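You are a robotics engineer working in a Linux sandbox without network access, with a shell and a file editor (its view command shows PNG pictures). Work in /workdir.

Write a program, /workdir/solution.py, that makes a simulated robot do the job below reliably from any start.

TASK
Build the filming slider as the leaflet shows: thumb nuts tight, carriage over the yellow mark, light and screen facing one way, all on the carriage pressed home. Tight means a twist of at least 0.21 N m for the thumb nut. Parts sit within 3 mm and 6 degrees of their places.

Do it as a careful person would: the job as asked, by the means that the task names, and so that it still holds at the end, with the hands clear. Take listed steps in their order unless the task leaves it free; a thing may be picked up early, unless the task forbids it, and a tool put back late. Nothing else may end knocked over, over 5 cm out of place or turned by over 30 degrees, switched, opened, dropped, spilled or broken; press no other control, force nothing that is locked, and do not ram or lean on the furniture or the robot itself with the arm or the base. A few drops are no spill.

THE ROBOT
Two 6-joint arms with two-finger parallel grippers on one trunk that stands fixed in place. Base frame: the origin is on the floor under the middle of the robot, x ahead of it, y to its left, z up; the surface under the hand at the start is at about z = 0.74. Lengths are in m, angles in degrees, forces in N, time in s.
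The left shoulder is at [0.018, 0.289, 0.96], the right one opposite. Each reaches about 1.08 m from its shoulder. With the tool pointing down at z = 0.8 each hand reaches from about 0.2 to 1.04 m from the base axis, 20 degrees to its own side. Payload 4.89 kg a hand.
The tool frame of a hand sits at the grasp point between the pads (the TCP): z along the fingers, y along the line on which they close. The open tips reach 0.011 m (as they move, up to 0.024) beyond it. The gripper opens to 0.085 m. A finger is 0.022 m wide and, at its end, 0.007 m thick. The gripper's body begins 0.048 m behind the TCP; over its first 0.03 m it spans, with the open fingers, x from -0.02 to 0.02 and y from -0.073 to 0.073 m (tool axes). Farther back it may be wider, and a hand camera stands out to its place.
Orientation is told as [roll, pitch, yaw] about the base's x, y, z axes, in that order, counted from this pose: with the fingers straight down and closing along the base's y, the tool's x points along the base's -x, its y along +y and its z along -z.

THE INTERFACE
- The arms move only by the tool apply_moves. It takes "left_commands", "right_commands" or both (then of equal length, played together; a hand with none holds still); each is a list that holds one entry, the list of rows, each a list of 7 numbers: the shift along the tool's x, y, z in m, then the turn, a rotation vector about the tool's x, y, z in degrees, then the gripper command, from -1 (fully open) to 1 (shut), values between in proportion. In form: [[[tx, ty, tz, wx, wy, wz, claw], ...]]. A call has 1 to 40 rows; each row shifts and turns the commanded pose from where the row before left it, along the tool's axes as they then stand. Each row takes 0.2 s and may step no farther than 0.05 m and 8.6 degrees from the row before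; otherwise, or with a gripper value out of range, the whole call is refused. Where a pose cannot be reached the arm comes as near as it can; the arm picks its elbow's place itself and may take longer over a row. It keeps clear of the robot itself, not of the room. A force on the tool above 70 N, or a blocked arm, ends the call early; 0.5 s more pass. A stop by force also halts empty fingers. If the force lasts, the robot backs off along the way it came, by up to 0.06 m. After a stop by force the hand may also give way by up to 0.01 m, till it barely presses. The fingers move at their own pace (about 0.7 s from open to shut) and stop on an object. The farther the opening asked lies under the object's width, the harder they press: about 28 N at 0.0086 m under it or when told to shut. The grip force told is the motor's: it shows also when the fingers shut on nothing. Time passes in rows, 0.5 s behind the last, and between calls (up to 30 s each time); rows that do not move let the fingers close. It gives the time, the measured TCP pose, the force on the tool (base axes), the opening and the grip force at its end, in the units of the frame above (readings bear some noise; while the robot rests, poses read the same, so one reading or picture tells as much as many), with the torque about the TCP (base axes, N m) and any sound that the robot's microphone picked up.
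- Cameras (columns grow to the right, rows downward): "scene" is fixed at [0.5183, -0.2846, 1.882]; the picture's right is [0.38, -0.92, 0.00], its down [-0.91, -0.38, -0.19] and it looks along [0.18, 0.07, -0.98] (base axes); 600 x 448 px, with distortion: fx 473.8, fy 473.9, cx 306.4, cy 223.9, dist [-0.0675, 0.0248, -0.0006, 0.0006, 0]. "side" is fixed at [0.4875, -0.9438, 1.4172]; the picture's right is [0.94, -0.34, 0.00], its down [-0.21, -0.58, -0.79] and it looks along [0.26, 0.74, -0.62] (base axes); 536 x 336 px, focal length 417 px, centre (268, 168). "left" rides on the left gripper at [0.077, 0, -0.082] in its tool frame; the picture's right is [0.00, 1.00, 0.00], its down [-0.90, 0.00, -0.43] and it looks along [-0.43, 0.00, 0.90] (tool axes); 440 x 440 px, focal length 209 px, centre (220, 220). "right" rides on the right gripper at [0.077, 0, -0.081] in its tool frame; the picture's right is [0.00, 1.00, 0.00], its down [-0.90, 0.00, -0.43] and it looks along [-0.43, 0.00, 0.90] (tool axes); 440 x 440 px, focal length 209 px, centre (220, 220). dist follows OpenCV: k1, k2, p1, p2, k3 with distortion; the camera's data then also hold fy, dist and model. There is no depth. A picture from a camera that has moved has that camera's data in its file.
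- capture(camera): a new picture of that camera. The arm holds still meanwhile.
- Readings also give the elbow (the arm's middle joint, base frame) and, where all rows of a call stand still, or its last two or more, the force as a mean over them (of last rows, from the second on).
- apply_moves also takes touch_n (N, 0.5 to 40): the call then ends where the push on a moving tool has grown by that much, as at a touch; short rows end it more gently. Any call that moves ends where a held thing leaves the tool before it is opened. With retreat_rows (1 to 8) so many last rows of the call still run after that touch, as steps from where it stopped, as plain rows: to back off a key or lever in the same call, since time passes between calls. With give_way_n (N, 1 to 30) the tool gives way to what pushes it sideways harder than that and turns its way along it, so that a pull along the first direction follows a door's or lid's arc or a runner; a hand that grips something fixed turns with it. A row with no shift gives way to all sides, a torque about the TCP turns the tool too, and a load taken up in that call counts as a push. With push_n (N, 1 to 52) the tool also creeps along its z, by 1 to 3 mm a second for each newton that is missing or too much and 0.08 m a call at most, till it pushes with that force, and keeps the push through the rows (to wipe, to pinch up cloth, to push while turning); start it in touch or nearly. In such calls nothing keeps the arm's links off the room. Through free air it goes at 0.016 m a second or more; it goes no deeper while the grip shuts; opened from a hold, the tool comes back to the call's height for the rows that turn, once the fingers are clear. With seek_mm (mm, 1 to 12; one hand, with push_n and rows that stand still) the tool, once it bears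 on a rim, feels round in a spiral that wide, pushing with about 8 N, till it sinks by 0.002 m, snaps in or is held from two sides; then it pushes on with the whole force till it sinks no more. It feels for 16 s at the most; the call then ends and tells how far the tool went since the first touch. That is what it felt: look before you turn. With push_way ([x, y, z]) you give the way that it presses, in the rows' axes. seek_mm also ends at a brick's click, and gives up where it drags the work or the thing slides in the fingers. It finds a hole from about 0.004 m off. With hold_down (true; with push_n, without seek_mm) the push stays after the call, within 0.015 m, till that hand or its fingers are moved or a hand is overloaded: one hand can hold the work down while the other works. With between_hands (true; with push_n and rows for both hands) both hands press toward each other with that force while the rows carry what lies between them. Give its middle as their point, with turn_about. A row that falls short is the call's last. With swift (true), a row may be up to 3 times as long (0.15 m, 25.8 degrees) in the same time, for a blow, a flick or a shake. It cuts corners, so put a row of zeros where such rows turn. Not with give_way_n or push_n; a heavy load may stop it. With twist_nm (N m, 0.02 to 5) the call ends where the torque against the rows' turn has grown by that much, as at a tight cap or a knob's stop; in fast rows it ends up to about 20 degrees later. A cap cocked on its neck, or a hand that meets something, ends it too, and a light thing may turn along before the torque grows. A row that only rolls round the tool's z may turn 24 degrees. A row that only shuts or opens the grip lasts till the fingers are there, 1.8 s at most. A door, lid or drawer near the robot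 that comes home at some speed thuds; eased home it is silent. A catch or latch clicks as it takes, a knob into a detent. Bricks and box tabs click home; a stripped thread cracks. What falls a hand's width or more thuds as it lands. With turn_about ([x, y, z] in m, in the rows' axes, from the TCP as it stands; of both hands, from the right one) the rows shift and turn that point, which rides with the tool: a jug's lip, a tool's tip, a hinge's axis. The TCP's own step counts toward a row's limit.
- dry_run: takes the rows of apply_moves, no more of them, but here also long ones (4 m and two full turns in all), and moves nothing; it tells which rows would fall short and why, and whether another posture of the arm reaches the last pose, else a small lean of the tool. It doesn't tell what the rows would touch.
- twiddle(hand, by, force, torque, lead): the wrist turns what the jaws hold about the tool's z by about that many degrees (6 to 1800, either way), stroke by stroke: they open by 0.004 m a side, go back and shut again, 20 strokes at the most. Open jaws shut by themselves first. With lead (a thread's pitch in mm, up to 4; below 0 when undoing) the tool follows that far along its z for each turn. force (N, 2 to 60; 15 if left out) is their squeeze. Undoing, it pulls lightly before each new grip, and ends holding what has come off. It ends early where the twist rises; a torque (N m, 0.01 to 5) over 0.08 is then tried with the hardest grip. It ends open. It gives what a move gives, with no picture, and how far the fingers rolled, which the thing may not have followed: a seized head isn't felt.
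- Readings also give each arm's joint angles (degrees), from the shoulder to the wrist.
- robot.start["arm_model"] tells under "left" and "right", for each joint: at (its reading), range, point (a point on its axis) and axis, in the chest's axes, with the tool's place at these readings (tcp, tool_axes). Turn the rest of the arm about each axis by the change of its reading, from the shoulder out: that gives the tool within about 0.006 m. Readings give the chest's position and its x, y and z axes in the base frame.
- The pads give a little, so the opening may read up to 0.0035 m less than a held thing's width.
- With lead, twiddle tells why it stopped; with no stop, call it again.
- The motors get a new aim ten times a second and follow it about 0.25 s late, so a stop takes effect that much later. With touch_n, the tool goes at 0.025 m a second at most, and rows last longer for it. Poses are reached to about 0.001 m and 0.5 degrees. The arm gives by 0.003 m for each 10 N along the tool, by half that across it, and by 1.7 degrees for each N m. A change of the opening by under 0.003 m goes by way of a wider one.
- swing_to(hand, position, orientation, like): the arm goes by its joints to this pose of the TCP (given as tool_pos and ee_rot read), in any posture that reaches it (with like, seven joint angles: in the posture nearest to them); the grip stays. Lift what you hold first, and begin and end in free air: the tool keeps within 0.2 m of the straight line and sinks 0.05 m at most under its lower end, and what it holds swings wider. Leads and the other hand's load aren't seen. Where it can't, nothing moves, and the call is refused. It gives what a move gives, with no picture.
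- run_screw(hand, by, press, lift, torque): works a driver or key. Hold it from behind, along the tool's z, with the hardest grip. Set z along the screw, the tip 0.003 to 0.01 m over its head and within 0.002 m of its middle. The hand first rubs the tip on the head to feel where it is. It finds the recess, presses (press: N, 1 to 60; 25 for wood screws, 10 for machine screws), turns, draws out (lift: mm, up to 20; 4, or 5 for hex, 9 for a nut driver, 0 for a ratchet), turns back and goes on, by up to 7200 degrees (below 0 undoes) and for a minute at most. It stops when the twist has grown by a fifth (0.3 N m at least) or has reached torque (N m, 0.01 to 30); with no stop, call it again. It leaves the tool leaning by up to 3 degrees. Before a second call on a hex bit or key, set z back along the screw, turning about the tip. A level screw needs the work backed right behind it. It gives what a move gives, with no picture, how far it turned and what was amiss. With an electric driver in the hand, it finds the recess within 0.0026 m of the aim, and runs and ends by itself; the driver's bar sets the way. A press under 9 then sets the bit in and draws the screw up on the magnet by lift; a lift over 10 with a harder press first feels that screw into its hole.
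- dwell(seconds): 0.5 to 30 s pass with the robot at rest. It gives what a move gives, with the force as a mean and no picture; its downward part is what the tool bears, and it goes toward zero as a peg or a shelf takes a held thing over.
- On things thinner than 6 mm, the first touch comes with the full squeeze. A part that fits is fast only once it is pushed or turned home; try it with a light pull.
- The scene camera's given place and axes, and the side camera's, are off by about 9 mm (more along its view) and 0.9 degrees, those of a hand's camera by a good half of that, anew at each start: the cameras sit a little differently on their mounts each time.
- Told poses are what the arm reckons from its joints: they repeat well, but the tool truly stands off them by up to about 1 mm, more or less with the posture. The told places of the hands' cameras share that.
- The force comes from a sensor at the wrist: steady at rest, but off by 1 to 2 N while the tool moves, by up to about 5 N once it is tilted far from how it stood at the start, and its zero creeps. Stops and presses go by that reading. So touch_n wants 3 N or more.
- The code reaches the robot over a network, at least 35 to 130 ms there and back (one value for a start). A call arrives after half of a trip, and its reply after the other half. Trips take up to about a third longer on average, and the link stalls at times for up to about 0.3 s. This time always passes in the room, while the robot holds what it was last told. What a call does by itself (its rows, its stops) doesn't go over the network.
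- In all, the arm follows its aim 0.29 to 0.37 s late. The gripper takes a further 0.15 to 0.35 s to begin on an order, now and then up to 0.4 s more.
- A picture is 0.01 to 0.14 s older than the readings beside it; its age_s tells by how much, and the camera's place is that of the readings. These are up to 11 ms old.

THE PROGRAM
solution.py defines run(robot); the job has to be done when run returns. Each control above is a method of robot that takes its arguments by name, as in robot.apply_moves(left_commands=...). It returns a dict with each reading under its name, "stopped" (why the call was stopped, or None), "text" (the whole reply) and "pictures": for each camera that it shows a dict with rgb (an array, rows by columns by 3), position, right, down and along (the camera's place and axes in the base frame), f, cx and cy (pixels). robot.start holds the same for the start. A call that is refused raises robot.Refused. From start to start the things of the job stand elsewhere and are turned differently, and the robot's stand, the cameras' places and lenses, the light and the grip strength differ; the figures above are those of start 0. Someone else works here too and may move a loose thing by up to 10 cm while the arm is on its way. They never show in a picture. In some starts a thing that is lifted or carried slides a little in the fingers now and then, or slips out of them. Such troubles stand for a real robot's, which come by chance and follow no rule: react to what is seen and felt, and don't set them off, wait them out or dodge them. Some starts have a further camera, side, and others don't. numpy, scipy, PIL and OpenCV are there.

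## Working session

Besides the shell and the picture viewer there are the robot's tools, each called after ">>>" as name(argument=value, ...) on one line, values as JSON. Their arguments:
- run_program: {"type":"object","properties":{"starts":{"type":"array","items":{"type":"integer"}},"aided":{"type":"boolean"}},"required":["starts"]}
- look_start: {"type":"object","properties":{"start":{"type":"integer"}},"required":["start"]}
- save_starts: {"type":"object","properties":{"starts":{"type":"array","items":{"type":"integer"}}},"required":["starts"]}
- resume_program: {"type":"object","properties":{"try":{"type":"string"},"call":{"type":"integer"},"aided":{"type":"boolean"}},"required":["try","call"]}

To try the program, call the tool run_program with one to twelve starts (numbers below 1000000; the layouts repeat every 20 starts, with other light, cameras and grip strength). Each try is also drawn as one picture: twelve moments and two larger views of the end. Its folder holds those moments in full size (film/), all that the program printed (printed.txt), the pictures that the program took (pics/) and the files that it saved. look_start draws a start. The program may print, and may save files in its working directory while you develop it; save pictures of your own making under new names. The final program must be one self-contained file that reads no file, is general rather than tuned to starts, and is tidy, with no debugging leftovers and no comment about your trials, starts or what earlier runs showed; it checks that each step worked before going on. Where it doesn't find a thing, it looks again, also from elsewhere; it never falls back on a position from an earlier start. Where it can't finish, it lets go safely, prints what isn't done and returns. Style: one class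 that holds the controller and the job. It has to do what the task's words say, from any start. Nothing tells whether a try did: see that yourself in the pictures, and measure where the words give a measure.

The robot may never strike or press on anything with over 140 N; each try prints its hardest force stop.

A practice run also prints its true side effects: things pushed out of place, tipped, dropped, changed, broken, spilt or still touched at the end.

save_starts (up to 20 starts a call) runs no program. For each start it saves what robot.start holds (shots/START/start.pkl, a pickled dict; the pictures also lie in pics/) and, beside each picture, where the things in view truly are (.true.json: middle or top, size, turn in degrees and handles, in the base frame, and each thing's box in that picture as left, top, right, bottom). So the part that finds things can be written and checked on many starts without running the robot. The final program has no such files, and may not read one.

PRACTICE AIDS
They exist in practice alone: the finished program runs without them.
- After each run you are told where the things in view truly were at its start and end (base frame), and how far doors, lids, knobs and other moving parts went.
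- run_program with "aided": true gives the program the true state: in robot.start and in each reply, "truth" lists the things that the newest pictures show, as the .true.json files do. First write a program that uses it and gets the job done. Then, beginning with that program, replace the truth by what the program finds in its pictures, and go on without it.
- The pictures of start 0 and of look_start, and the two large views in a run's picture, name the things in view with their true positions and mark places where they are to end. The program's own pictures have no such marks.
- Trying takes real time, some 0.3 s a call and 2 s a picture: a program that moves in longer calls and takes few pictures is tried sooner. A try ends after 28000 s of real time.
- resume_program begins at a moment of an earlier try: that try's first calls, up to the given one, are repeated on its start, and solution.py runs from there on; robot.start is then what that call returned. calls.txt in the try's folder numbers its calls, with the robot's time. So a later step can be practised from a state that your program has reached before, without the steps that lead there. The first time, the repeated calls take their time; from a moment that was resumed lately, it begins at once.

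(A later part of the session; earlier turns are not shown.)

```bash
cd /workdir && sed -n 1,350p src/e_job.py
```

```text
    # ---- knowing where things are

    def survey(self):
        """Finds the bed, calibrates both cameras on it, and finds the leaflet and the parts."""
        self.things = []
        for ahead, aside in ((0.62, 0.24), (0.74, 0.28), (0.5, 0.3)):
            for hand in HANDS:
                self.fly(hand, hand_pose([ahead, aside * SIDE[hand] - 0.07, self.table + 0.33]))
            far = [self.look(hand) for hand in HANDS]
            rating, self.bed.pose = max([(self.find_bed([view]), self.bed.pose) for view in far],
                                        key=itemgetter(0))
            self.note("bed rating", rating)
            if rating > 0.05:
                break
        else:
            raise RuntimeError("the slider bed was not found")
        self.things, near = [self.bed], []
        for hand in HANDS:
            far += self.overview(hand)
            for distance, yaw, lean in ((0.25, -90 * SIDE[hand], 0), (0.24, 0, 20), (0.22, 90 * SIDE[hand], 0)):
                end = carry(self.bed.pose, [-0.13 * SIDE[hand], 0, 0.012])
                near.append(self.look_at(hand, end, distance, yaw, lean))
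        self.calibrate(far, near)
        leaflet = new_thing("leaflet", leaflet_pose(far, self.bed)[1] @ LEAFLET_SLOPE)
        self.settle(far, leaflet)
        self.things += [leaflet, new_thing("prop", leaflet.pose @ inv(LEAFLET_SLOPE))]
        self.lost = [new_thing(name) for name in KIT]
        self.take_stock(far + near)
        self.things += [new_thing(name) for name in HOLDERS.values()]
        self.place_holders()
        self.area = cv2.convexHull(np.float32([thing.pose[:2, 3] for thing in self.things if thing.name in KIT]))

    def overview(self, hand):
        """Views of the hand's half of the table."""
        s = SIDE[hand]
        return [self.look_at(hand, self.bed.pose[:3, 3] + offset, distance, yaw, lean)
                for offset, distance, yaw, lean in (((-0.08, 0.33 * s, 0), 0.33, 40 * s, 0),
                                                    ((0.14, 0.3 * s, 0), 0.37, -20 * s, 0),
                                                    ((0.1, 0.05 * s, 0), 0.42, -10 * s, 12))]

    def find_bed(self, views):
        """Looks for the bed anywhere in the views; its y is to point away from the robot."""
        rating = self.recognise(views, self.bed)
        if rating:
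            self.bed.pose = pose(*self.bed.pose[:3, 3], wrap(yaw_of(self.bed.pose) + 90, 180) - 90)
        return rating

    def calibrate(self, far, near):
        """Finds how the cameras sit on the hands, and the table's height."""
        for hand in HANDS:
            self.mounts[hand] = rough_mount([view for view in far + near if view.hand == hand])
        for view in far + near:
            view.camera = view.told @ self.mounts[view.hand]
            view.open = ~grow(silhouette(view, view.gripper, view.tool), 5)
        self.find_bed(far[:2])
        fit_mounts(far, self.bed, self.mounts, (6, 5, 4, 3, 3))
        fit_mounts(far + near, self.bed, self.mounts, (5, 4, 3, 3, 2, 2, 2) * 2)
        self.table = self.bed.pose[2, 3]
        self.note("calibrated", [edge_match(view, self.bed, [])[0] for view in far + near])
        if min(agreement([view for view in near if view.hand == hand], self.bed, []) for hand in HANDS) < 0.5:
            raise RuntimeError("the cameras could not be calibrated")

    def take_stock(self, views):
        """Finds all things whose place is not known; for those that the views do not show, looks again."""
        for thing in sorted(self.lost, key=lambda thing: KIT.index(thing.name)):
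            if thing.pose is not None:
                self.hunt(views, thing)
            elif self.recognise(views, thing) < 0.3:
                views = views + [self.look_at(hand, self.bed.pose[:3, 3] + (x, 0.45 * SIDE[hand], 0), 0.4,
                                              60 * SIDE[hand]) for hand in HANDS for x in (-0.12, 0.15)]
                if self.recognise(views, thing) < 0.3:
                    raise RuntimeError("the %s was not found" % thing.name)
            self.note("found", thing.name, self.rating(views, thing))
            self.lost = [other for other in self.lost if other is not thing]
            self.things.append(thing)
            if thing.name in PALE_SIDE and self.stands(thing) and facing(views, thing, self.things) < 0:
                thing.pose = thing.pose @ pose(yaw=180)

    def hunt(self, views, thing):
        """Looks for a thing that has fallen or been moved: all over the table, then closely and in any pose."""
        last = thing.pose
        guesses = [last]
        if self.recognise(views, thing, self.rests(thing, FACES)) > 0.12:
            guesses.insert(0, thing.pose)
        self.note("hunt", thing.name, self.rating(views, thing) if len(guesses) > 1 else 0, thing.pose[:3, 3], last[:3, 3])
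        spots = [carry(T, thing.shape.middle) for T in guesses]
        for spot in spots + [(spots[-1] + self.bed.pose[:3, 3]) / 2]:
            spot = np.r_[spot[:2], self.table + 0.02]
            hand = HANDS[int(spot[1] < 0)]
            heading = self.posture(hand, hand_pose(spot)).heading
            close = [self.look_at(hand, spot, 0.24, heading + yaw, lean) for yaw, lean in ((-110, 0), (0, 15), (110, 0))]
            rating = self.locate(close, thing, guesses + fallen_poses(close, thing, self.things, self.table, spot), last)
            self.note("located", rating, agreement(close, thing, self.things), carry(thing.pose, thing.shape.middle), thing.pose[2, :3], heights(thing.shape, thing.pose).min() - self.table)
            if rating > 0.3:
                return
        thing.pose = last
        raise RuntimeError("the %s was not found again" % thing.name)

    def place_holders(self):
        """Puts the rack and the stand where the parts that they hold are."""
        for name, holder in HOLDERS.items():
            poses = [thing.pose for thing in self.loose(name)
                     if self.stands(thing) and thing.pose[2, 3] > self.table + HOLDER_HEIGHT / 2]
            if len(poses) == KIT.count(name):
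                self.loose(holder)[0].pose = pose(*np.mean(poses, 0)[:2, 3], self.table, yaw_of(poses[0]))

    def review(self):
        """Looks over the whole table again, and finds what has moved."""
        views = [view for hand in HANDS for view in self.overview(hand)]
        self.restack()
        fit(views, self.built, self.things, (4, 4, 0), (0, 0, 2), self.bed.pose)
        self.note("review bed", agreement(views, self.bed, self.things))
        if agreement(views, self.bed, self.things) < 0.4:
            everything, self.things = self.things, [thing for thing in self.things if not thing.support]
            self.find_bed(views)
            self.things = everything
        self.restack()
        for thing in self.loose(*KIT):
            self.settle(views, thing)
            self.note("review", thing.name, self.rating(views, thing))
            if self.rating(views, thing) < 0.3:
                self.forget(thing)
        self.take_stock(views)
        self.place_holders()

    def loose(self, *names):
        return [thing for thing in self.things if thing.name in names and not thing.support]

    def stands(self, thing):
        """Whether a thing is upright on the table or in its holder."""
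        return tilt_of(thing.pose) < 0.5 and thing.pose[2, 3] < self.table + HOLDER_HEIGHT + MM

    def restack(self):
        """Puts the slider's parts, as known, back on their places on the level bed."""
        self.bed.pose = pose(*self.bed.pose[:2, 3], self.table, yaw_of(self.bed.pose))
        for thing in self.built[1:]:
            thing.pose = thing.support.pose @ thing.place

    def part(self, name):
        return next((thing for thing in self.built if thing.name == name), None)

    def gauge(self, view, support):
        """Fits the slider as a whole, then what rides on the rails, then the support alone."""
        self.restack()
        before = self.bed.pose
        fit([view], self.built, self.things, (2, 2, 0.6), (0.1, 0.1, 0.7), self.bed.pose)
        self.note("bed", untwist(inv(before) @ self.bed.pose), edge_match(view, self.bed, self.things))
        carriage = self.part("carriage")
        if carriage:
            tower = [thing for thing in self.built[1:] if thing is carriage or thing.support is not self.bed]
            fit([view], tower, self.things, (3, 0.4, 0.3), (0.3, 0.2, 0.4), carriage.pose)
            carriage.place[0, 3] = (inv(self.bed.pose) @ carriage.pose)[0, 3]
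            self.note("tower", untwist(inv(self.bed.pose) @ carriage.pose))
        if support.support:
            before = support.pose
            fit([view], [support], self.things, (0.5, 0.5, 0.2), (0.2, 0.2, 0.6), support.pose, (3, 2, 2))
            self.note("support", untwist(inv(before) @ support.pose), edge_match(view, support, self.things))
        shares, counts = np.transpose([edge_match(view, thing, self.things) for thing in self.built])
        self.note("gauge", shares @ counts / counts.sum())
        if shares @ counts < 0.45 * counts.sum():
            raise RuntimeError("the slider is not where it was")

    # ---- choosing a hand and a grip

    @staticmethod
    def overtop(shape, at, T, opening):
        """How far the tool has to rise from T for its fingers to be above a shape at a pose."""
        return heights(shape, at).max() - heights(gripper_shape(round(opening / MM)), T).min() + 0.01

    def practicable(self, at, grasp):
        """Whether a grasp on a thing at a pose leaves the hand upright enough and above the table."""
        T = at @ grasp.pose
        if T[2, 2] > -0.37 or abs(T[2, 1]) > 0.57:
            return False
        return min(heights(body, T).min() - room for body, room in
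                   ((HAND_BODY, 0.006), (gripper_shape(round(grasp.width / MM)), 0.001))) > self.table

    def strain(self, hand, thing, at, grasp, rise=None):
        """How awkward it is to hold the thing at a pose and to rise from there; infinite if it cannot be done."""
        if not self.practicable(at, grasp):
            return np.inf
        T, opening = at @ grasp.pose, grasp.width + GAP
        rise = rise or max(self.overtop(thing.shape, at, T, grasp.width), 0.035) + 0.005
        if not (self.reaches(hand, T) and self.reaches(hand, shifted(T, z=rise))):
            return np.inf
        way = [shifted(T, z=z) for z in np.linspace(0, rise, 4)]
        if not all(self.clear(hand, step, opening, 0.001, [thing]) for step in way):
            return np.inf
        if any(touching(body, step, thing.shape, at, room) for step in way
               for body, room in ((HAND_BODY, 0.012), (gripper_shape(round(opening / MM)), 0))):
            return np.inf
        posture = self.posture(hand, way[-1])
        cramped = not self.clear(hand, T, opening, 0.007, [thing])
        return (5 * cramped + np.abs(hand_angles(T)[1:]).sum() / 2 + (posture.roll / 70) ** 2
                + 8 * ramp(posture.spare, 0.08, 0) + abs(posture.heading) / 30)

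    def holds(self, thing, at, grasps, rise=None, among=None):
        """For each hand and key, the easiest grasp on the thing at a pose, with its cost."""
        best = {}
        for grasp, hand in product(grasps, HANDS):
            if among is None or (hand, grasp.key) in among:
                cost = grasp.cost + self.strain(hand, thing, at, grasp, rise)
                if cost < best.get((hand, grasp.key), (np.inf,))[0]:
                    best[hand, grasp.key] = cost, grasp
        return best

    @staticmethod
    def plan(thing, taking, leaving):
        """The best of the holds that serve at both ends of a way, or None."""
        plans = [Record(thing=thing, hand=key[0], grasp=leaving[key][1], cost=cost + leaving[key][0],
                        turn=grasp.pose @ inv(leaving[key][1].pose))
                 for key, (cost, grasp) in taking.items() if key in leaving]
        return min(plans, key=lambda plan: plan.cost, default=None)

    def free_places(self, thing, near, rest):
        """Poses on the bare table for a thing that lies as rest tells, those closest to a point first."""
        corners = self.area[:, 0]
        spots = np.mgrid[corners[:, 0].min():corners[:, 0].max():0.03, corners[:, 1].min():corners[:, 1].max():0.03]
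        for spot in sorted(spots.reshape(2, -1).T, key=lambda spot: norm(spot - near[:2])):
            if cv2.pointPolygonTest(self.area, tuple(map(float, spot)), False) > 0:
                for yaw in range(0, (thing.period or 1) if tilt_of(rest) < 1 else 360, 45):
                    at = pose(*spot, 0, yaw) @ rest
                    if not any(touching(thing.shape, at, other.shape, other.pose, 0.018)
                               for other in self.things if other is not thing):
                        yield at

    def grasps_for(self, thing, rests):
        """The spare grasps with which a thing can be set down in one of some rests."""
        grasps = spare_grasps(thing.name)
        keys = {grasp.key for grasp in grasps for rest in rests if self.practicable(rest, grasp)}
        return [grasp for grasp in grasps if grasp.key in keys]

    def stop_over(self, thing, near, suits, rest=None):
        """Takes a thing to a free place on the table that suits, and tells whether there was a way to."""
        rest = self.rests(thing, FACES)[0] if rest is None else rest
        grasps = self.grasps_for(thing, [rest])
        taking = dict(sorted(self.holds(thing, thing.pose, grasps).items(), key=lambda item: item[1][0])[:40])
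        for at in islice(self.free_places(thing, near, rest), 900 * bool(taking)):
            plan = suits(at) and self.plan(thing, taking, self.holds(thing, at, grasps, among=taking))
            if plan:
                self.note("RELAY", thing.name, plan.hand, hand_angles(thing.pose @ plan.turn @ plan.grasp.pose), hand_angles(at @ plan.grasp.pose), plan.grasp.key, plan.grasp.cost, at[:2, 3], at[2, :3])
                self.pick(plan)
                self.put_down(plan.hand, at)
                return True
        return False

    def set_upright(self, thing):
        """Brings a fallen thing back onto its underside, on the table; by way of one of its ends if need be."""
        upright, *ends = self.rests(thing, FACES[[0, 1, 2] if KINDS[thing.name].grips[0].yaw == 0 else [0, 3, 4]])

        def leads_on(grasps, at):
            return any(self.strain(hand, thing, at, grasp) < 36 for grasp, hand in product(grasps, HANDS))

        for _ in range(4):
            middle = carry(thing.pose, thing.shape.middle)
            same = levelled(thing.shape, shifted(thing.pose, *-middle), self.table)
            if self.stop_over(thing, middle, lambda at: True):
                return
            if not any(self.stop_over(thing, middle, partial(leads_on, self.grasps_for(thing, onward)[::3]), rest)
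                       for rest, onward in [(end, [upright]) for end in ends] + [(same, [upright, *ends])]):
                break
        raise RuntimeError("the %s cannot be set upright" % thing.name)

    def make_room(self):
        """Moves the parts that the slider would keep the hands from once it has grown tall."""
        tower = new_thing("tower", self.bed.pose)

        def handy(thing, at):
            self.things.append(tower)
            holds = self.holds(thing, at, fitting_grasps(thing.name))
            self.things.pop()
            return bool(holds)

        for thing in self.loose("bar", "light", "microphone", "windscreen"):
            if not handy(thing, thing.pose):
                self.stop_over(thing, carry(self.bed.pose, [0, -0.15, 0]), partial(handy, thing))

    def fitting_plan(self, name, goal, rise):
        """A plan that takes a loose part of that name to the goal; moves it or a neighbour first if need be."""
        things, grasps = self.loose(name), fitting_grasps(name)

        def direct(thing, at, limit=np.inf):
            plan = self.plan(thing, self.holds(thing, at, grasps, among=leaving), leaving)
            return plan if plan and plan.cost < limit else None

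        for _ in range(4):
            leaving = self.holds(things[0], goal, grasps, rise)
            plans = [direct(thing, thing.pose) for thing in things]
            if any(plans):
                return min(filter(None, plans), key=lambda plan: plan.cost)
            least = 2 * min((cost for cost, _ in leaving.values()), default=0)
            moves = [(thing, (thing.pose + goal)[:3, 3] / 2, partial(direct, thing, limit=least + more))
                     for more in (6, 25) for thing in things if leaving]
            spot = (things[0].pose if leaving else goal)[:3, 3]
            moves += [(other, other.pose[:3, 3], lambda at: norm(at[:3, 3] - spot) > 0.2)
                      for other in sorted(self.loose(*KIT), key=lambda other: norm(other.pose[:3, 3] - spot))
                      if other.name not in (name, *HOLDERS) and norm(other.pose[:3, 3] - spot) < 0.17]
            if not any(self.stop_over(*move) for move in moves):
                break
        raise RuntimeError("no hand can take the %s to its place" % name)

    # ---- taking a part

    def sight(self, view, thing):
        """Fits a loose thing's pose in a view."""
        self.settle([view], thing, 0.004)
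        self.note("sight", thing.name, self.rating([view], thing), edge_match(view, thing, self.things))
        if self.rating([view], thing) < 0.15:
            raise RuntimeError("the %s is not where it was" % thing.name)

    def pick(self, plan):
        """Takes a thing from the table and lifts it."""
        hand, thing, grasp = plan.hand, plan.thing, plan.grasp
        thing.pose = thing.pose @ plan.turn

        def above(height):
            return shifted(thing.pose @ grasp.pose, z=height)

        if thing.name in ("rail", *PALE_SIDE) and self.stands(thing):
            heading = self.posture(hand, above(0)).heading
            view = self.look_at(hand, carry(thing.pose, thing.shape.middle), 0.28,
                                heading + wrap(yaw_of(thing.pose) + 90 - heading, 180))
            self.sight(view, thing)
            if thing.name in PALE_SIDE:
                self.note("facing", facing([view], thing, self.things))
                if facing([view], thing, self.things) < -0.25:
                    thing.pose = thing.pose @ pose(yaw=180)
                    raise RuntimeError("the %s faces the other way" % thing.name)
        over = self.overtop(thing.shape, thing.pose, above(0), grasp.width)
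        self.set_opening(hand, FULL_OPENING)
        self.travel(hand, self.drawn_in(hand, above(over + 0.06)))
        self.sight(self.look(hand), thing)
        self.set_opening(hand, grasp.width + GAP)
        self.move(hand, above(over), step=0.015, rest=2)
        self.sight(self.look(hand), thing)
        self.move(hand, above(over - 0.005))
        if self.move(hand, above(0), step=0.005, touch_n=7):
            raise RuntimeError("the fingers met something beside the %s" % thing.name)
        self.move(hand, above(0))
        self.grip(hand, grasp.width - 0.005 if thing.name == "windscreen" else 0)
        if not -0.004 < self.opening(hand) - grasp.width < 0.003:
            raise RuntimeError("the fingers did not close on the %s" % thing.name)
        before = thing.pose
        thing.pose = shifted(thing.pose, *(-self.tool(hand)[:3, 1] * (inv(self.tool(hand)) @ above(0))[1, 3]))
        view = self.look(hand)
        self.settle([view], thing)
        self.note("match", edge_match(view, thing, self.things))
        self.note("grasped", self.opening(hand), untwist(inv(before) @ thing.pose), untwist(inv(self.tool(hand) @ inv(grasp.pose)) @ thing.pose))
        self.held[hand] = Record(thing=thing, seat=inv(self.tool(hand)) @ thing.pose, grasp=grasp, origin=thing.pose,
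                                 width=self.opening(hand), trace=traced(view, thing, self.things))
```

```bash
cd /workdir && sed -n 350,680p src/e_job.py
```

```text
                                 width=self.opening(hand), trace=traced(view, thing, self.things))
        if self.move(hand, shifted(self.tool(hand), z=0.035), step=0.008):
            raise RuntimeError("the %s did not come up" % thing.name)

    def check_hold(self, hand, view):
        """Finds whether the held part sits as it was taken, has sunk in the fingers, or has also turned."""
        held, tool = self.held[hand], self.tool(hand)
        others = [thing for thing in self.things if thing is not held.thing]
        pads = hand_pose(carry(tool, [0, 0, fingertip(held.grasp.width) - 0.005]), hand_angles(tool)[0])
        sunk = [np.r_[0, 0, z * MM, 0, 0, 0] for z in (2, 4, 6, 9)]
        turned = [np.r_[x * MM, 0, z * MM, 0, tilt * DEG, 0] for z in (0, 3, 6)
                  for x, tilt in ((-3, 0), (3, 0), (0, -4), (0, 4), (0, -10), (0, 10))]
        best = (-1, None)
        for kicks, shift, turn, doubt in (([], 0.1, 0.1, 0), (sunk, (0.15, 0.15, 3), 0.15, 0.12),
                                          (turned, (2, 0.3, 3), (0.3, 3, 0.3), 0.25)):
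            trace = Record(shape=held.trace, pose=tool @ held.seat)
            score = best_fit([view], trace, others, kicks, shift, turn, pads, (3, 3, 2, 2))
            self.note("hold", score, untwist(inv(pads) @ trace.pose @ inv(held.seat) @ inv(tool) @ pads))
            if score - doubt > best[0]:
                best = (score - doubt, trace.pose)
                if doubt:
                    self.note("SLID", doubt)
            if score > 0.8:
                break
        held.seat = inv(tool) @ best[1]
        self.follow()

    def let_go(self, hand):
        """Opens the fingers and rises clear of what they held."""
        held, self.held[hand] = self.held[hand], None
        self.grip(hand, held.grasp.width + GAP)
        rise = self.overtop(held.thing.shape, held.thing.pose, self.tool(hand), held.grasp.width) + 0.005
        self.move(hand, shifted(self.tool(hand), z=rise), step=0.01)
        self.set_opening(hand, FULL_OPENING)
        self.travel(hand, self.drawn_in(hand, shifted(self.tool(hand), z=0.04)))

    def put_down(self, hand, at):
        """Sets the held thing down, by touch."""
        held = self.held[hand]

        def above(height):
            return shifted(at @ inv(held.seat), z=height)

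        self.travel(hand, self.drawn_in(hand, above(0.05)))
        self.check_hold(hand, self.look(hand))
        self.move(hand, above(0.025), step=0.005, rest=2)
        self.move(hand, above(0.02), step=0.003, rest=1)
        self.sink(hand, 0.026, 0.001, 3.5)
        if held.thing.name == "phone" and held.thing.pose[2, 3] > at[2, 3] + 0.008:
            self.feel_round(hand)
        self.note("put down", untwist(inv(at) @ held.thing.pose))
        held.thing.pose = shifted(at, *(held.thing.pose - at)[:2, 3])
        self.let_go(hand)

    # ---- putting a part on

    def sink(self, hand, depth, step, force):
        """Lowers the hand by the depth, or till it pushes with the force."""
        return self.move(hand, shifted(self.tool(hand), z=-depth), step=step, touch_n=force)

    def push(self, hand):
        return self.state[hand + "_contact_force"][2]

    def line_up(self, hand, support, place, height):
        """Looks at the held part and its support, and brings the part just over the height above its place."""
        held = self.held[hand]

        def above(gap):
            return shifted(support.pose @ place @ inv(held.seat), z=height + gap)

        for gap in (0.018, 0.008):
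            if self.tool(hand)[2, 3] > above(gap)[2, 3] or gap < 0.01:
                self.move(hand, above(gap), step=0.005, rest=2)
                view = self.look(hand)
                self.check_hold(hand, view)
                self.gauge(view, support)
                self.note("hover", untwist(inv(support.pose @ place) @ held.thing.pose))
        for gap in (0.005, 0.004, 0.003, 0.002):
            step = untwist(inv(self.tool(hand)) @ above(gap))
            gain = 1 if norm(step[:2]) > 0.0015 else 0.6
            self.move(hand, self.tool(hand) @ twist(step * (gain, gain, 1, 0.6, 0.6, 0.6)), step=0.002, rest=1)
            self.note("near", untwist(inv(support.pose @ place) @ held.thing.pose))
            if norm((inv(support.pose @ place) @ held.thing.pose)[:2, 3]) < 0.0004:
                break

    def bear_down(self, hand, limit, idle, home):
        """Steps down till the part is home, bears the limit or is found to slide freely."""
        height = self.tool(hand)[2, 3]
        for _ in range(14):
            if home() or self.push(hand) - idle > limit or self.tool(hand)[2, 3] < height - 0.004:
                break
            self.move(hand, shifted(self.tool(hand), z=-limit / 12000), rest=2)

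    def feel_round(self, hand):
        """Searches in a small spiral, pushing lightly, for the way down; tells whether the hand sank."""
        height = self.tool(hand)[2, 3]
        self.play(hand, self.still(hand, 3), push_n=9, seek_mm=3, push_way=[float(-c) for c in self.tool(hand)[2, :3]])
        return height - self.tool(hand)[2, 3] > 0.0015

    def put_on(self, hand, support, place, travel):
        """Brings the held part over its place and slides it home by touch; where it catches, tries anew."""
        held = self.held[hand]
        thing = held.thing

        def left():
            return (inv(support.pose @ place) @ thing.pose)[2, 3]

        def home():
            if thing.name in LATCHING:
                return "snap" in self.sounds[heard:]
            return self.push(hand) - idle > 1.5 and left() < (0.009 if thing.name == "nut" else 0.002)

        self.travel(hand, self.drawn_in(hand, shifted(support.pose @ place @ inv(held.seat), z=travel + 0.03)))
        height, sturdy = travel, support is self.bed
        for attempt in range(4):
            self.line_up(hand, support, place, height)
            idle, heard = self.push(hand), len(self.sounds)
            for _ in range(5):
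                if left() < 0.025 or not self.sink(hand, left() - 0.008, 0.0015, 4):
                    if left() > 0.002:
                        self.sink(hand, left() - 0.0015, 0.0005, 3.5)
                self.note("down", untwist(inv(support.pose @ place) @ thing.pose), self.sounds[heard:])
                self.bear_down(hand, 10 if sturdy else 5.5 + attempt, idle, home)
                self.note("pressed", home(), self.push(hand) - idle, untwist(inv(support.pose @ place) @ thing.pose), self.sounds[heard:])
                caught = not home() and self.push(hand) - idle > 3
                if caught and (sturdy or attempt):
                    caught = not self.feel_round(hand)
                if caught or home() or left() < -0.004:
                    break
            self.note("felt", home(), self.push(hand) - idle, untwist(inv(support.pose @ place) @ thing.pose), self.sounds[heard:])
            if home():
                return
            height = float(np.clip(left(), 0, travel))
            self.move(hand, shifted(self.tool(hand), z=0.008), step=0.002)
        raise RuntimeError("the %s does not go on" % thing.name)

    def tighten(self, hand, goal):
        """Turns the held nut down its stud till it is tight; takes it off again if it binds on the way."""
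        held, self.held[hand] = self.held[hand], None
        for _ in range(7):
            self.act("twiddle", hand=hand, by=1800, force=15, torque=0.3, lead=1.0)
            if self.state["stopped"]:
                break
        held.thing.pose = shifted(goal, z=0.002)
        best_fit([self.look(hand)], held.thing, self.things, [(0, 0, z * MM, 0, 0, 0) for z in (-3, 3, 6)], (0.3, 0.3, 3), 0)
        self.note("tight", self.state["stopped"], held.thing.pose[2, 3] - goal[2, 3])
        if "rose to the torque" in (self.state["stopped"] or "") and held.thing.pose[2, 3] < goal[2, 3] + 0.003:
            held.thing.tight = True
            self.held[hand] = held
            return
        for _ in range(7):
            self.act("twiddle", hand=hand, by=-1800, force=25, lead=-1.0)
            if self.opening(hand) < held.width + 0.002:
                self.set_opening(hand, 0)
                self.held[hand] = held
                break
        raise RuntimeError("the nut did not come tight")

    def inspect(self, hand, thing, support, place):
        """Checks in a picture that a part sits in its place, and counts it as built if it does."""
        view = self.look(hand)
        thing.support, thing.place = support, place.copy()
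        self.built.append(thing)
        try:
            self.gauge(view, support)
            fit([view], [thing], self.things, 2, 2, thing.pose)
            self.note("placed", thing.name, untwist(inv(support.pose @ place) @ thing.pose), edge_match(view, thing, self.things))
            if not sits_at(thing, support.pose @ place) or edge_match(view, thing, self.things)[0] < 0.45:
                raise RuntimeError("the %s does not sit in its place" % thing.name)
        except RuntimeError:
            thing.support = None
            self.forget(self.built.pop())
            raise
        self.restack()

    def take_step(self, name, under, at, travel):
        """Does one step of the leaflet."""
        support, place, travel = self.part(under), pose(*MM * np.array(at)), travel * MM
        for thing in self.loose(name):
            if sits_at(thing, support.pose @ place):
                thing.support, thing.place = support, place
                self.built.append(thing)
                return
        for thing in self.loose(*KIT):
            if not self.stands(thing):
                self.set_upright(thing)
        if name == "cradle":
            self.make_room()
        plan = self.fitting_plan(name, support.pose @ place, travel + 0.02)
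        hand = plan.hand
        self.note("STEP", name, hand, hand_angles(plan.thing.pose @ plan.turn @ plan.grasp.pose), plan.cost)
        self.pick(plan)
        self.put_on(hand, support, place, travel)
        if name == "nut":
            self.tighten(hand, support.pose @ place)
        self.let_go(hand)
        self.inspect(hand, plan.thing, support, place)

    # ---- the whole job

    def unlatched(self):
        """How many of the joints on the carriage have not snapped home, or have popped open since."""
        return len(LATCHING) - self.sounds.count("snap") + self.sounds.count("pop")

    def off_mark(self):
        """How far along the rails the carriage is from the yellow mark."""
        return self.part("carriage").place[0, 3]

    def press_home(self, thing):
        """Takes hold of a built part, draws it and the carriage to the mark, and presses it till it snaps."""
        def open_way(hand, grasp):
            way = [thing.pose @ grasp.pose @ pose(z=-back) for back in (0, 0.02, 0.04, 0.08)]
            return all(self.reaches(hand, T) and self.clear(hand, T, grasp.width + 0.016, 0.001, [thing]) for T in way)

        def cost(option):
            hand, grasp = option
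            T = thing.pose @ grasp.pose
            return grasp.cost + 20 * abs(grasp.pose[1, 1]) + self.posture(hand, T).roll / 10 + 20 * T[2, 2]

        options = product(HANDS, [grasp for grasp in spare_grasps(thing.name) if self.practicable(thing.pose, grasp)])
        hand, grasp = next((option for option in sorted(options, key=cost) if open_way(*option)), (None, None))
        if not hand:
            return
        self.note("REGRIP", thing.name, hand, hand_angles(thing.pose @ grasp.pose), grasp.key, grasp.cost)
        self.set_opening(hand, FULL_OPENING)
        self.travel(hand, thing.pose @ grasp.pose @ pose(z=-0.08))
        self.gauge(self.look(hand), thing)
        self.set_opening(hand, grasp.width + 0.016)
        self.move(hand, thing.pose @ grasp.pose @ pose(z=-0.04), step=0.01, rest=2)
        if self.move(hand, thing.pose @ grasp.pose, step=0.004, touch_n=6):
            raise RuntimeError("the fingers met something beside the %s" % thing.name)
        self.move(hand, thing.pose @ grasp.pose)
        idle, unlatched = self.push(hand), self.unlatched()
        self.grip(hand, grasp.width - 0.005 if thing.name == "windscreen" else 0)
        if abs(self.off_mark()) > MM:
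            self.move(hand, shifted(thing.pose @ grasp.pose, *-self.off_mark() * self.bed.pose[:3, 0]), step=0.001)
        self.bear_down(hand, 4, idle, lambda: self.unlatched() < max(unlatched, 1))
        self.note("regripped", self.unlatched(), self.push(hand) - idle)
        self.grip(hand, grasp.width + 0.016)
        self.move(hand, self.tool(hand) @ pose(z=-0.08), step=0.01)
        self.gauge(self.look(hand), thing)

    def faults(self):
        """Looks at the slider from the front and tells what is amiss."""
        middle = carry(self.part("cradle").pose, [0, 0, 0.03])
        view = self.look_at(HANDS[int(middle[1] < 0)], middle, 0.26, yaw_of(self.bed.pose) + 90, 42)
        self.gauge(view, self.bed)
        self.note("final", self.off_mark(), [facing([view], self.part(name), self.things) for name in PALE_SIDE], [edge_match(view, thing, self.things)[0] for thing in self.built])
        checks = {"the carriage is not over the mark": abs(self.off_mark()) > 0.0015,
                  "a part on the carriage is not pressed home": self.unlatched() > 0,
                  "a nut is not tight": not all(thing.tight for thing in self.built if thing.name == "nut"),
                  "light and screen do not face one way":
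                      np.prod([facing([view], self.part(name), self.things) for name in PALE_SIDE]) < -0.1}
        return [fault for fault, found in checks.items() if found]

    def finish(self):
        """Checks the built slider, and puts right what can be."""
        for name in (*LATCHING, "riser"):
            if self.unlatched() > 0:
                self.press_home(self.part(name))
        for _ in range(3):
            faults = self.faults()
            if abs(self.off_mark()) <= 0.0015:
                break
            self.press_home(self.part("riser"))
        return faults

    def free_hands(self):
        """Takes the hands out from among the things, and puts back what they hold."""
        for hand in HANDS:
            if self.held[hand]:
                self.move(hand, self.drawn_in(hand, shifted(self.tool(hand), z=0.09)), step=0.005)
                self.put_down(hand, self.held[hand].origin)
            elif not self.clear(hand, self.tool(hand), FULL_OPENING, 0.022):
                opening = min(self.opening(hand) + GAP, FULL_OPENING)
                self.grip(hand, opening)
                ways = [[self.drawn_in(hand, shifted(self.tool(hand), *far * way)) for far in (0.02, 0.04, 0.06, 0.08)]
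                        for way in (np.array([0, 0, 1]), -self.tool(hand)[:3, 2])]
                way = max(ways, key=lambda way: sum(self.clear(hand, T, opening, 0) for T in way))
                self.move(hand, *way, step=0.01)
            self.grip(hand, FULL_OPENING)

    def persist(self, work, *arguments):
        """Does a piece of work; after a mishap, frees the hands, looks round and tries again."""
        for attempt in range(ATTEMPTS):
            try:
                if attempt:
                    self.free_hands()
                    if self.area is not None:
                        self.review()
                return work(*arguments)
            except (RuntimeError, self.robot.Refused) as mishap:
                print("Mishap:", mishap)
                self.note("MISHAP", mishap)
                self.checkpoint()
        raise RuntimeError("gave up after %d attempts" % ATTEMPTS)

    def withdraw(self):
        """Leaves both hands empty, open and clear of the work."""
        for hand in HANDS:
            try:
                self.free_hands()
                self.fly(hand, self.home(hand))
            except (RuntimeError, self.robot.Refused) as mishap:
                print("Mishap:", mishap)
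                held, self.held[hand] = self.held[hand], None
                if held:
                    self.sink(hand, self.tool(hand)[2, 3] - self.table, 0.004, 4)
                self.grip(hand, FULL_OPENING)
                self.move(hand, shifted(self.tool(hand), z=0.15), step=0.01, touch_n=10)

    def build(self):
        """Does the whole job and tells how it went."""
        try:
            if not self.things:
                self.persist(self.survey)
            for step in STEPS[len(self.built) - 1:]:
                self.checkpoint()
                self.persist(self.take_step, *step)
            self.checkpoint()
            faults = self.persist(self.finish)
        except RuntimeError as reason:
            missing = [name for name, *_ in STEPS[len(self.built) - 1:]]
            faults = [str(reason), "still to put on: " + ", ".join(missing) if missing else "the last check is missing"]
        self.withdraw()
        print("Not done: " + "; ".join(faults) if faults else "The slider is built.")
```

```bash
cd /workdir && cat src/z_dev.py; cat rec.py; cat crop.py; cat st.py; cat ed.py; ls runs
```

```text
def _fmt(a):
    if isinstance(a, np.ndarray) and a.shape == (6,):
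        return "[%.2f %.2f %.2f | %.2f %.2f %.2f]" % (*(a[:3] * 1000), *(a[3:] / DEG))
    if isinstance(a, (float, np.floating)):
        return "%.4g" % a
    if isinstance(a, (tuple, list, np.ndarray)):
        return "(" + " ".join(_fmt(x) for x in a) + ")"
    return str(a)


class Dev(SliderBuilder):
    def __init__(self, robot):
        import pickle, base64
        saved = pickle.loads(base64.b64decode(RESUME)) if RESUME and "arm_model" not in robot.start or RESUME and robot.start["clock"] > 1 else None
        if saved:
            robot.start["arm_model"] = saved["arm_model"]
        super().__init__(robot)
        self.arm_model = robot.start["arm_model"]
        self.states = {}
        self.logf = open("log.txt", "w")
        self.calls = 0
        self.pending = []
        self.record = []
        if saved:
            self.lost = []
            self.__dict__.update(saved)
            self.things += self.lost
            for t in self.things:
                t.shape = KINDS[t.name].shape
            for t, step in zip(self.built[1:], STEPS):
                t.place[2, 3] = step[2][2] * MM
            self.things = self.things[:len(self.things) - len(self.lost)]
            self.resumed = True

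    def checkpoint(self):
        import pickle
        if STOP is not None and len(self.built) > STOP:
            raise KeyboardInterrupt
        every = self.things + self.lost + [self.bed]
        every = [t for t in every if t.name != "junk"]
        shapes = [t.shape for t in every]
        for t in every:
            t.shape = None
        keep = {k: v for k, v in self.__dict__.items() if k not in ("robot", "state", "logf", "pending", "record", "states")}
        self.states[self.calls] = pickle.dumps(keep)
        for t, shape in zip(every, shapes):
            t.shape = shape
        self.note("CHECKPOINT", self.calls)

    def line_up(self, hand, *a):
        super().line_up(hand, *a)
        if BIAS:
            b = BIAS.pop(0)
            self.move(hand, shifted(self.tool(hand), b[0] * MM, b[1] * MM), rest=1)

    def fly(self, hand, goal):
        held = self.held[hand]
        if not (held and getattr(self, "armed", None) is not None):
            return super().fly(hand, goal)
        fraction, self.armed = self.armed, None
        poses = []
        for leg in self.route(hand, goal):
            if norm(untwist(inv(leg[0]) @ leg[-1])) > 0.002:
                poses += leg[2:-1:2] + [leg[-1]] * 2
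        rows = self.rows(hand, poses + [goal], 0.045)[:40]
        k = max(int(fraction * len(rows)) - 2, 0)
        self.set_opening(hand, held.width + 0.02)
        rows = rows[:k] + [row[:6] + [self.claw[hand]] for row in rows[k:k + 5]]
        self.play(hand, rows)
        self.note("DROPPED", held.thing.name, fraction, k, len(rows), held.thing.pose[:3, 3])
        self.held[hand] = None
        self.forget(held.thing)
        raise RuntimeError("dropped the " + held.thing.name)

    def put_on(self, hand, *a):
        name = self.held[hand].thing.name
        if DROP and name in DROP:
            self.armed = DROP.pop(name)
        return super().put_on(hand, *a)

    def drop_test(self):
        import random, traceback
        self.persist(self.survey)
        goals, T = {}, {"bed": self.bed.pose}
        for name, under, at, travel in STEPS:
            T[name] = T[under] @ pose(*MM * np.array(at))
            goals[name] = (T[name], travel * MM)
        names = random.sample(TEST[0], TEST[1])
        for name in names:
            self.note("TEST", name)
            try:
                goal, travel = goals[name]
                plan = self.fitting_plan(name, goal, travel + 0.02)
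                self.pick(plan)
                self.armed = random.uniform(0.15, 1.0)
                self.travel(plan.hand, self.drawn_in(plan.hand, shifted(goal @ inv(self.held[plan.hand].seat), z=travel + 0.03)))
            except RuntimeError as e:
                self.note("MISHAP", e)
            ok = False
            for attempt in range(3):
                try:
                    self.free_hands()
                    self.checkpoint()
                    self.review()
                    for thing in self.loose(*KIT):
                        if not self.stands(thing):
                            self.checkpoint()
                            self.set_upright(thing)
                            self.sight(self.look_at(HANDS[int(thing.pose[1, 3] < 0)], thing.pose[:3, 3], 0.22, 0), thing)
                    ok = True
                    break
                except (RuntimeError, self.robot.Refused) as e:
                    self.note("MISHAP", e)
            self.note("RESULT", name, ok, attempt)
            print(name, ok, attempt)
            if not ok:
                self.free_hands()
                self.lost = []
                for thing in self.loose(*KIT):
                    if not self.stands(thing):
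                        thing.name = "junk"

    def note(self, *a):
        self.logf.write(" ".join(_fmt(x) for x in a) + "\n")
        self.logf.flush()

    def flush(self):
        for n, v in self.pending:
            self.record.append(dict(n=n, hand=v.hand, told=v.told, camera=v.camera, tool=v.tool, f=v.f, centre=v.centre,
                                    opening=v.opening, held=v.held,
                                    things=[(t.name, t.pose.copy()) for t in self.things if t.pose is not None]))
        self.pending = []

    def act(self, control, **arguments):
        self.flush()
        self.calls += 1
        try:
            return super().act(control, **arguments)
        finally:
            self.logcall(control, arguments)

    def logcall(self, control, arguments):
        s = self.state
        if control == "capture":
            self.note("   #%d" % self.calls, "look", arguments["camera"], "HEARD" if "heard" in s["text"] else "")
            return
        hand = arguments.get("hand") or ("left" if "left_commands" in arguments else "right")
        rows = arguments.get(hand + "_commands", [[]])[0]
        extra = {k: v for k, v in arguments.items() if not k.endswith("_commands") and k not in ("hand", "push_way")}
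        self.note("   #%d" % self.calls, "%.1f" % s["clock"], control[:5], hand[0], len(rows), extra or "", s[hand + "_tool_pos"], "F",
                  s[hand + "_contact_force"], "T", s[hand + "_torque"], "w", s[hand + "_grip_width"], s[hand + "_finger_force"],
                  (s["stopped"] or "")[:150 if control != "apply_moves" else 70])
        odd = ""
        lines = [l for l in s["text"].split("\n") if not l.startswith(("left", "right", "chest", "clock", "stopped in row", "hardest"))]
        if odd or lines:
            self.note("      >", odd, lines)

    def look(self, hand):
        v = super().look(hand)
        v.opening = self.opening(hand)
        v.held = self.held[hand].thing.name if self.held[hand] else None
        self.pending.append((self.calls, v))
        return v


def run(robot):
    import pickle, traceback, time
    b = Dev(robot)
    t0 = time.process_time()
    try:
        b.drop_test() if TEST else b.build()
    except (Exception, KeyboardInterrupt):
        print(traceback.format_exc()[-300:])
        b.note(traceback.format_exc())
    finally:
        b.flush()
        print("built", len(b.built) - 1, "calls", b.calls, "cpu %.0f" % (time.process_time() - t0), b.sounds)
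        pickle.dump(dict(views=b.record, mounts=b.mounts, table=b.table, states=b.states), open("record.pkl", "wb"))
exec(open('/workdir/dev3.py').read())
import os
np.set_printoptions(suppress=True,precision=2,linewidth=170)
def record(run):
    d=sorted(glob.glob(f'/workdir/runs/{run}*'))[0]
    R=pickle.load(open(d+'/record.pkl','rb'))
    files=sorted(f for f in glob.glob(d+'/pics/*.png') if not os.path.basename(f).startswith('000_'))
    files.sort(key=lambda f:int(os.path.basename(f).split('_')[0]))
    files=[f for f in files if 'left' in f or 'right' in f]
    files=files[-len(R["views"]):]
    R['by']={r['n']:dict(r,file=f) for r,f in zip(R['views'],files)}
    return R
_tint={}
def getview(R,n):
    r=R['by'][n]; rgb=np.array(Image.open(r['file']).convert('RGB'))
    v=Record(name='#%d %s'%(n,r['held'] or ''),hand=r['hand'],told=r['told'],camera=r['told']@R['mounts'][r['hand']],rgb=rgb,channels=edge_channels(rgb),f=r['f'],centre=r['centre'],tool=r['tool'],gripper=gripper_shape(round(r['opening']/MM)),opening=r['opening'],held=r['held'])
    v.open=~grow(silhouette(v,v.gripper,v.tool),6)
    t=tints(rgb); tt=table_tint(t,v.open)
    if tt is not None: _tint[v.hand]=tt
    v.colours=colour_maps(t-_tint[v.hand])
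    things=[new_thing(name,T) for name,T in r['things']]
    return v,things
if __name__=='__main__':
    a=sys.argv[1:]
    opt=dict(x.split('=') for x in a if '=' in x); a=[x for x in a if '=' not in x]
    R=record(a[0]); ims=[]
    half=float(opt.get('half',220)); N=int(opt.get('N',560)); c=np.array(eval(opt.get('c','220,220')))
    for n in a[1:]:
        v,things=getview(R,int(n))
        show=[t for t in things if t.name not in ('leaflet','prop')]
        if 'raw' in opt: show=[new_thing('nut',pose(z=9))]
        ims.append(overlay(v,show,things,half=half,centre=c,N=N))
    sheet(ims,'/workdir/v/r.png',int(opt.get('cols',3)))
# usage: crop.py N cols  run:call:name[:half] ...   crops round a thing; name ending in ! draws no overlay
__name__='x'
exec(open('/workdir/rec.py').read())
N,cols=int(sys.argv[1]),int(sys.argv[2]); ims=[]; Rs={}
for a in sys.argv[3:]:
    run,n,name,*h=a.split(':'); R=Rs.setdefault(run,None) or record(run); Rs[run]=R
    v,things=getview(R,int(n)); raw=name.endswith('!'); name=name.strip('!')
    if name[0] in '0123456789': mid=np.array(eval(name)); t=None
    else:
        c=[t for t in things if t.name==name]
        if not c:
            later=[r for r in R['views'] if r['n']>int(n) and sum(x[0]==name for x in r['things'])]
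            c=[new_thing(*x) for x in later[0]['things'] if x[0]==name]
        t=c[-1]; mid=carry(t.pose,t.shape.middle)
    half=float(h[0]) if h else 60
    ims.append(overlay(v,[new_thing('nut',pose(z=9))] if raw or t is None else [t],things,half=half,centre=project(v,mid)[0],N=N))
sheet(ims,'/workdir/v/r.png',cols)
__name__='x'
exec(open('/workdir/rec.py').read())
def state(run,call=None):
    R=record(run); n=int(run.split('start')[1])
    call=max(R['states']) if call is None else call
    b=SliderBuilder(Fake(n)); b.note=lambda *a:None
    b.__dict__.update({k:v for k,v in pickle.loads(R['states'][call]).items() if k!='note'})
    for t in b.things+b.lost: t.shape=KINDS[t.name].shape; t.tight=getattr(t,"tight",True)
    return b,R
def sub(path, old, new):
    s=open(path).read()
    assert s.count(old)==1, (path, old[:70], s.count(old))
    open(path,'w').write(s.replace(old,new))
def between(path, start, end, new):
    s=open(path).read()
    assert s.count(start)==1, (path,start,s.count(start))
    a=s.index(start); b=s.index(end,a+1) if end else len(s)
    open(path,'w').write(s[:a]+new+s[b:])
002_start2
003_start2
004_start2
005_start2
006_start0
006_start11
006_start16
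006_start18
006_start2
006_start3
007_start3
008_start3
009_start3
010_start2
011_start2
012_start2
013_start2
014_start2
015_start2
016_start2
017_start0
017_start1
017_start13
017_start17
017_start4
017_start5
017_start6
017_start9
018_start6
019_start6
020_start0
021_start1
021_start4
021_start5
021_start6
```

```bash
cd /workdir && sed -i "s/things=\[new_thing(name,T) for name,T in r\['things'\]\]/things=[new_thing(name,T) for name,T in r['things'] if name!='junk']/" rec.py && python3 crop.py 400 4 021_start1:59:0.626,-0.205,0.76!:70 021_start1:61:0.626,-0.205,0.76!:70 021_start1:63:0.626,-0.205,0.76!:70 021_start1:152:phone:200 021_start1:154:phone:220 021_start6:157:phone:120 021_start6:159:phone:120 021_start6:233:light:70 021_start6:235:light:70 021_start6:347:nut:50 021_start6:349:nut:50 021_start6:351:nut:50 2>&1 | tail -5; grep -v "^   " runs/021_start1/log.txt | grep -v "^review\|^sight\|^hold\|^match\|^grasped\|^found" | head -70
```

```text
Traceback (most recent call last):
  File "/workdir/crop.py", line 13, in <module>
    c=[new_thing(*x) for x in later[0]['things'] if x[0]==name]
                              ~~~~~^^^
IndexError: list index out of range
bed rating 0.598
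calibrated (0.8368 0.8715 0.7623 0.9051 0.8113 0.7926 0.8967 0.8883 0.8646 0.8295 0.8189 0.8573 0.895 0.8792)
TEST clamp
DROPPED clamp 0.6018 7 12 (0.759 -0.1829 0.8711)
MISHAP dropped the clamp
CHECKPOINT 43
hunt clamp 0.2723 (0.6253 -0.2053 0.7403) (0.759 -0.1829 0.8711)
located 0.6543 0.8574 (0.6266 -0.2057 0.7562) (-0.7884 -0.001487 0.6152) 0.0002077
CHECKPOINT 63
MISHAP the clamp cannot be set upright
CHECKPOINT 65
CHECKPOINT 79
MISHAP the clamp cannot be set upright
CHECKPOINT 81
CHECKPOINT 95
MISHAP the clamp cannot be set upright
RESULT clamp False 2
TEST phone
facing 0.5851
DROPPED phone 0.4021 4 9 (0.7942 -0.2156 0.9447)
MISHAP dropped the phone
CHECKPOINT 112
hunt phone 0.7078 (0.9161 -0.3658 0.7442) (0.7942 -0.2156 0.9447)
located 0.6554 0.7749 (0.9345 -0.3947 0.7442) (7.565e-15 -1 -8.901e-15) -5.5e-13
CHECKPOINT 132
RELAY phone right (33.08 30 5.135e-13) (-90 -60 -1.053e-14) (5 180 30 -3.5) 19.88 (0.8344 -0.2305) (1 0 6.123e-17)
put down [-0.91 0.96 0.46 | 0.07 -0.21 -0.02]
RELAY phone right (-0 22.5 0) (90 -67.5 0) (0 0 292.5 -7) 1.5 (0.6792 -0.2905) (0 0 1)
MISHAP the fingers met something beside the phone
CHECKPOINT 160
CHECKPOINT 174
RELAY phone right (-0.1173 22.5 -5.265e-13) (90 -67.5 0) (0 0 292.5 -7) 1.5 (0.6792 -0.2905) (0 0 1)
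MISHAP the fingers met something beside the phone
CHECKPOINT 184
CHECKPOINT 198
RELAY phone right (-0.3516 22.5 -1.572e-12) (90 -67.5 0) (0 0 292.5 -7) 1.5 (0.6792 -0.2905) (0 0 1)
MISHAP the fingers met something beside the phone
RESULT phone False 2
TEST carriage
DROPPED carriage 0.9529 17 20 (0.7467 -0.02905 0.8076)
MISHAP dropped the carriage
CHECKPOINT 222
hunt carriage 0.3127 (0.486 -0.4836 0.788) (0.7467 -0.02905 0.8076)
located 0.1003 0.3197 (0.4755 -0.5927 0.788) (1 -1.071e-15 4.4e-15) 1.388e-14
located 0.4875 0.7823 (0.7459 -0.02964 0.7682) (0.005038 -0.0004146 1) 0.01319
CHECKPOINT 247
RELAY carriage right (93.55 -0.2887 0.02375) (-0 7.017e-15 0) (0 0 0 3) 3.375 (0.6492 -0.3205) (0 0 1)
put down [-0.02 0.02 0.42 | -0.11 0.10 0.03]
RESULT carriage True 0
TEST windscreen
DROPPED windscreen 0.7521 10 15 (0.7521 -0.06345 0.9997)
MISHAP dropped the windscreen
CHECKPOINT 280
hunt windscreen 0.4641 (0.641 0.05899 0.7569) (0.7521 -0.06345 0.9997)
located 0.5119 0.6748 (0.6628 0.0611 0.7591) (-0.2036 0.9696 0.1355) -0.0005895
CHECKPOINT 301
RELAY windscreen left (1.756 29.71 1.842) (40 -52.5 0) (0 0 307.5 3) 2.912 (0.6492 0.1895) (0 0 1)
put down [0.69 1.03 1.80 | 0.32 -0.03 -0.32]
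RESULT windscreen True 0
TEST nut
DROPPED nut 0.676 14 19 (0.758 -0.183 0.9114)
MISHAP dropped the nut
CHECKPOINT 335
hunt nut 0.3266 (0.645 -0.2547 0.7538) (0.758 -0.183 0.9114)
located 0.3702 0.6045 (0.653 -0.2511 0.7538) (-7.195e-17 -1 1.69e-15) 1.659e-13
CHECKPOINT 355
RELAY nut right (25.31 1.019e-13 -10) (90 7.017e-15 0) (0 0 90 -1.5) 8.25 (0.6492 -0.4188) (-1 0 6.123e-17)
put down [-1.30 0.07 -0.07 | -0.12 0.01 0.20]
RELAY nut right (90 -45 2.004e-15) (-40 45 0) (0 0 45 -1.5) 9.281 (0.6492 -0.4105) (0 0 1)
put down [0.97 -0.11 0.93 | -0.12 -0.16 -0.15]
```

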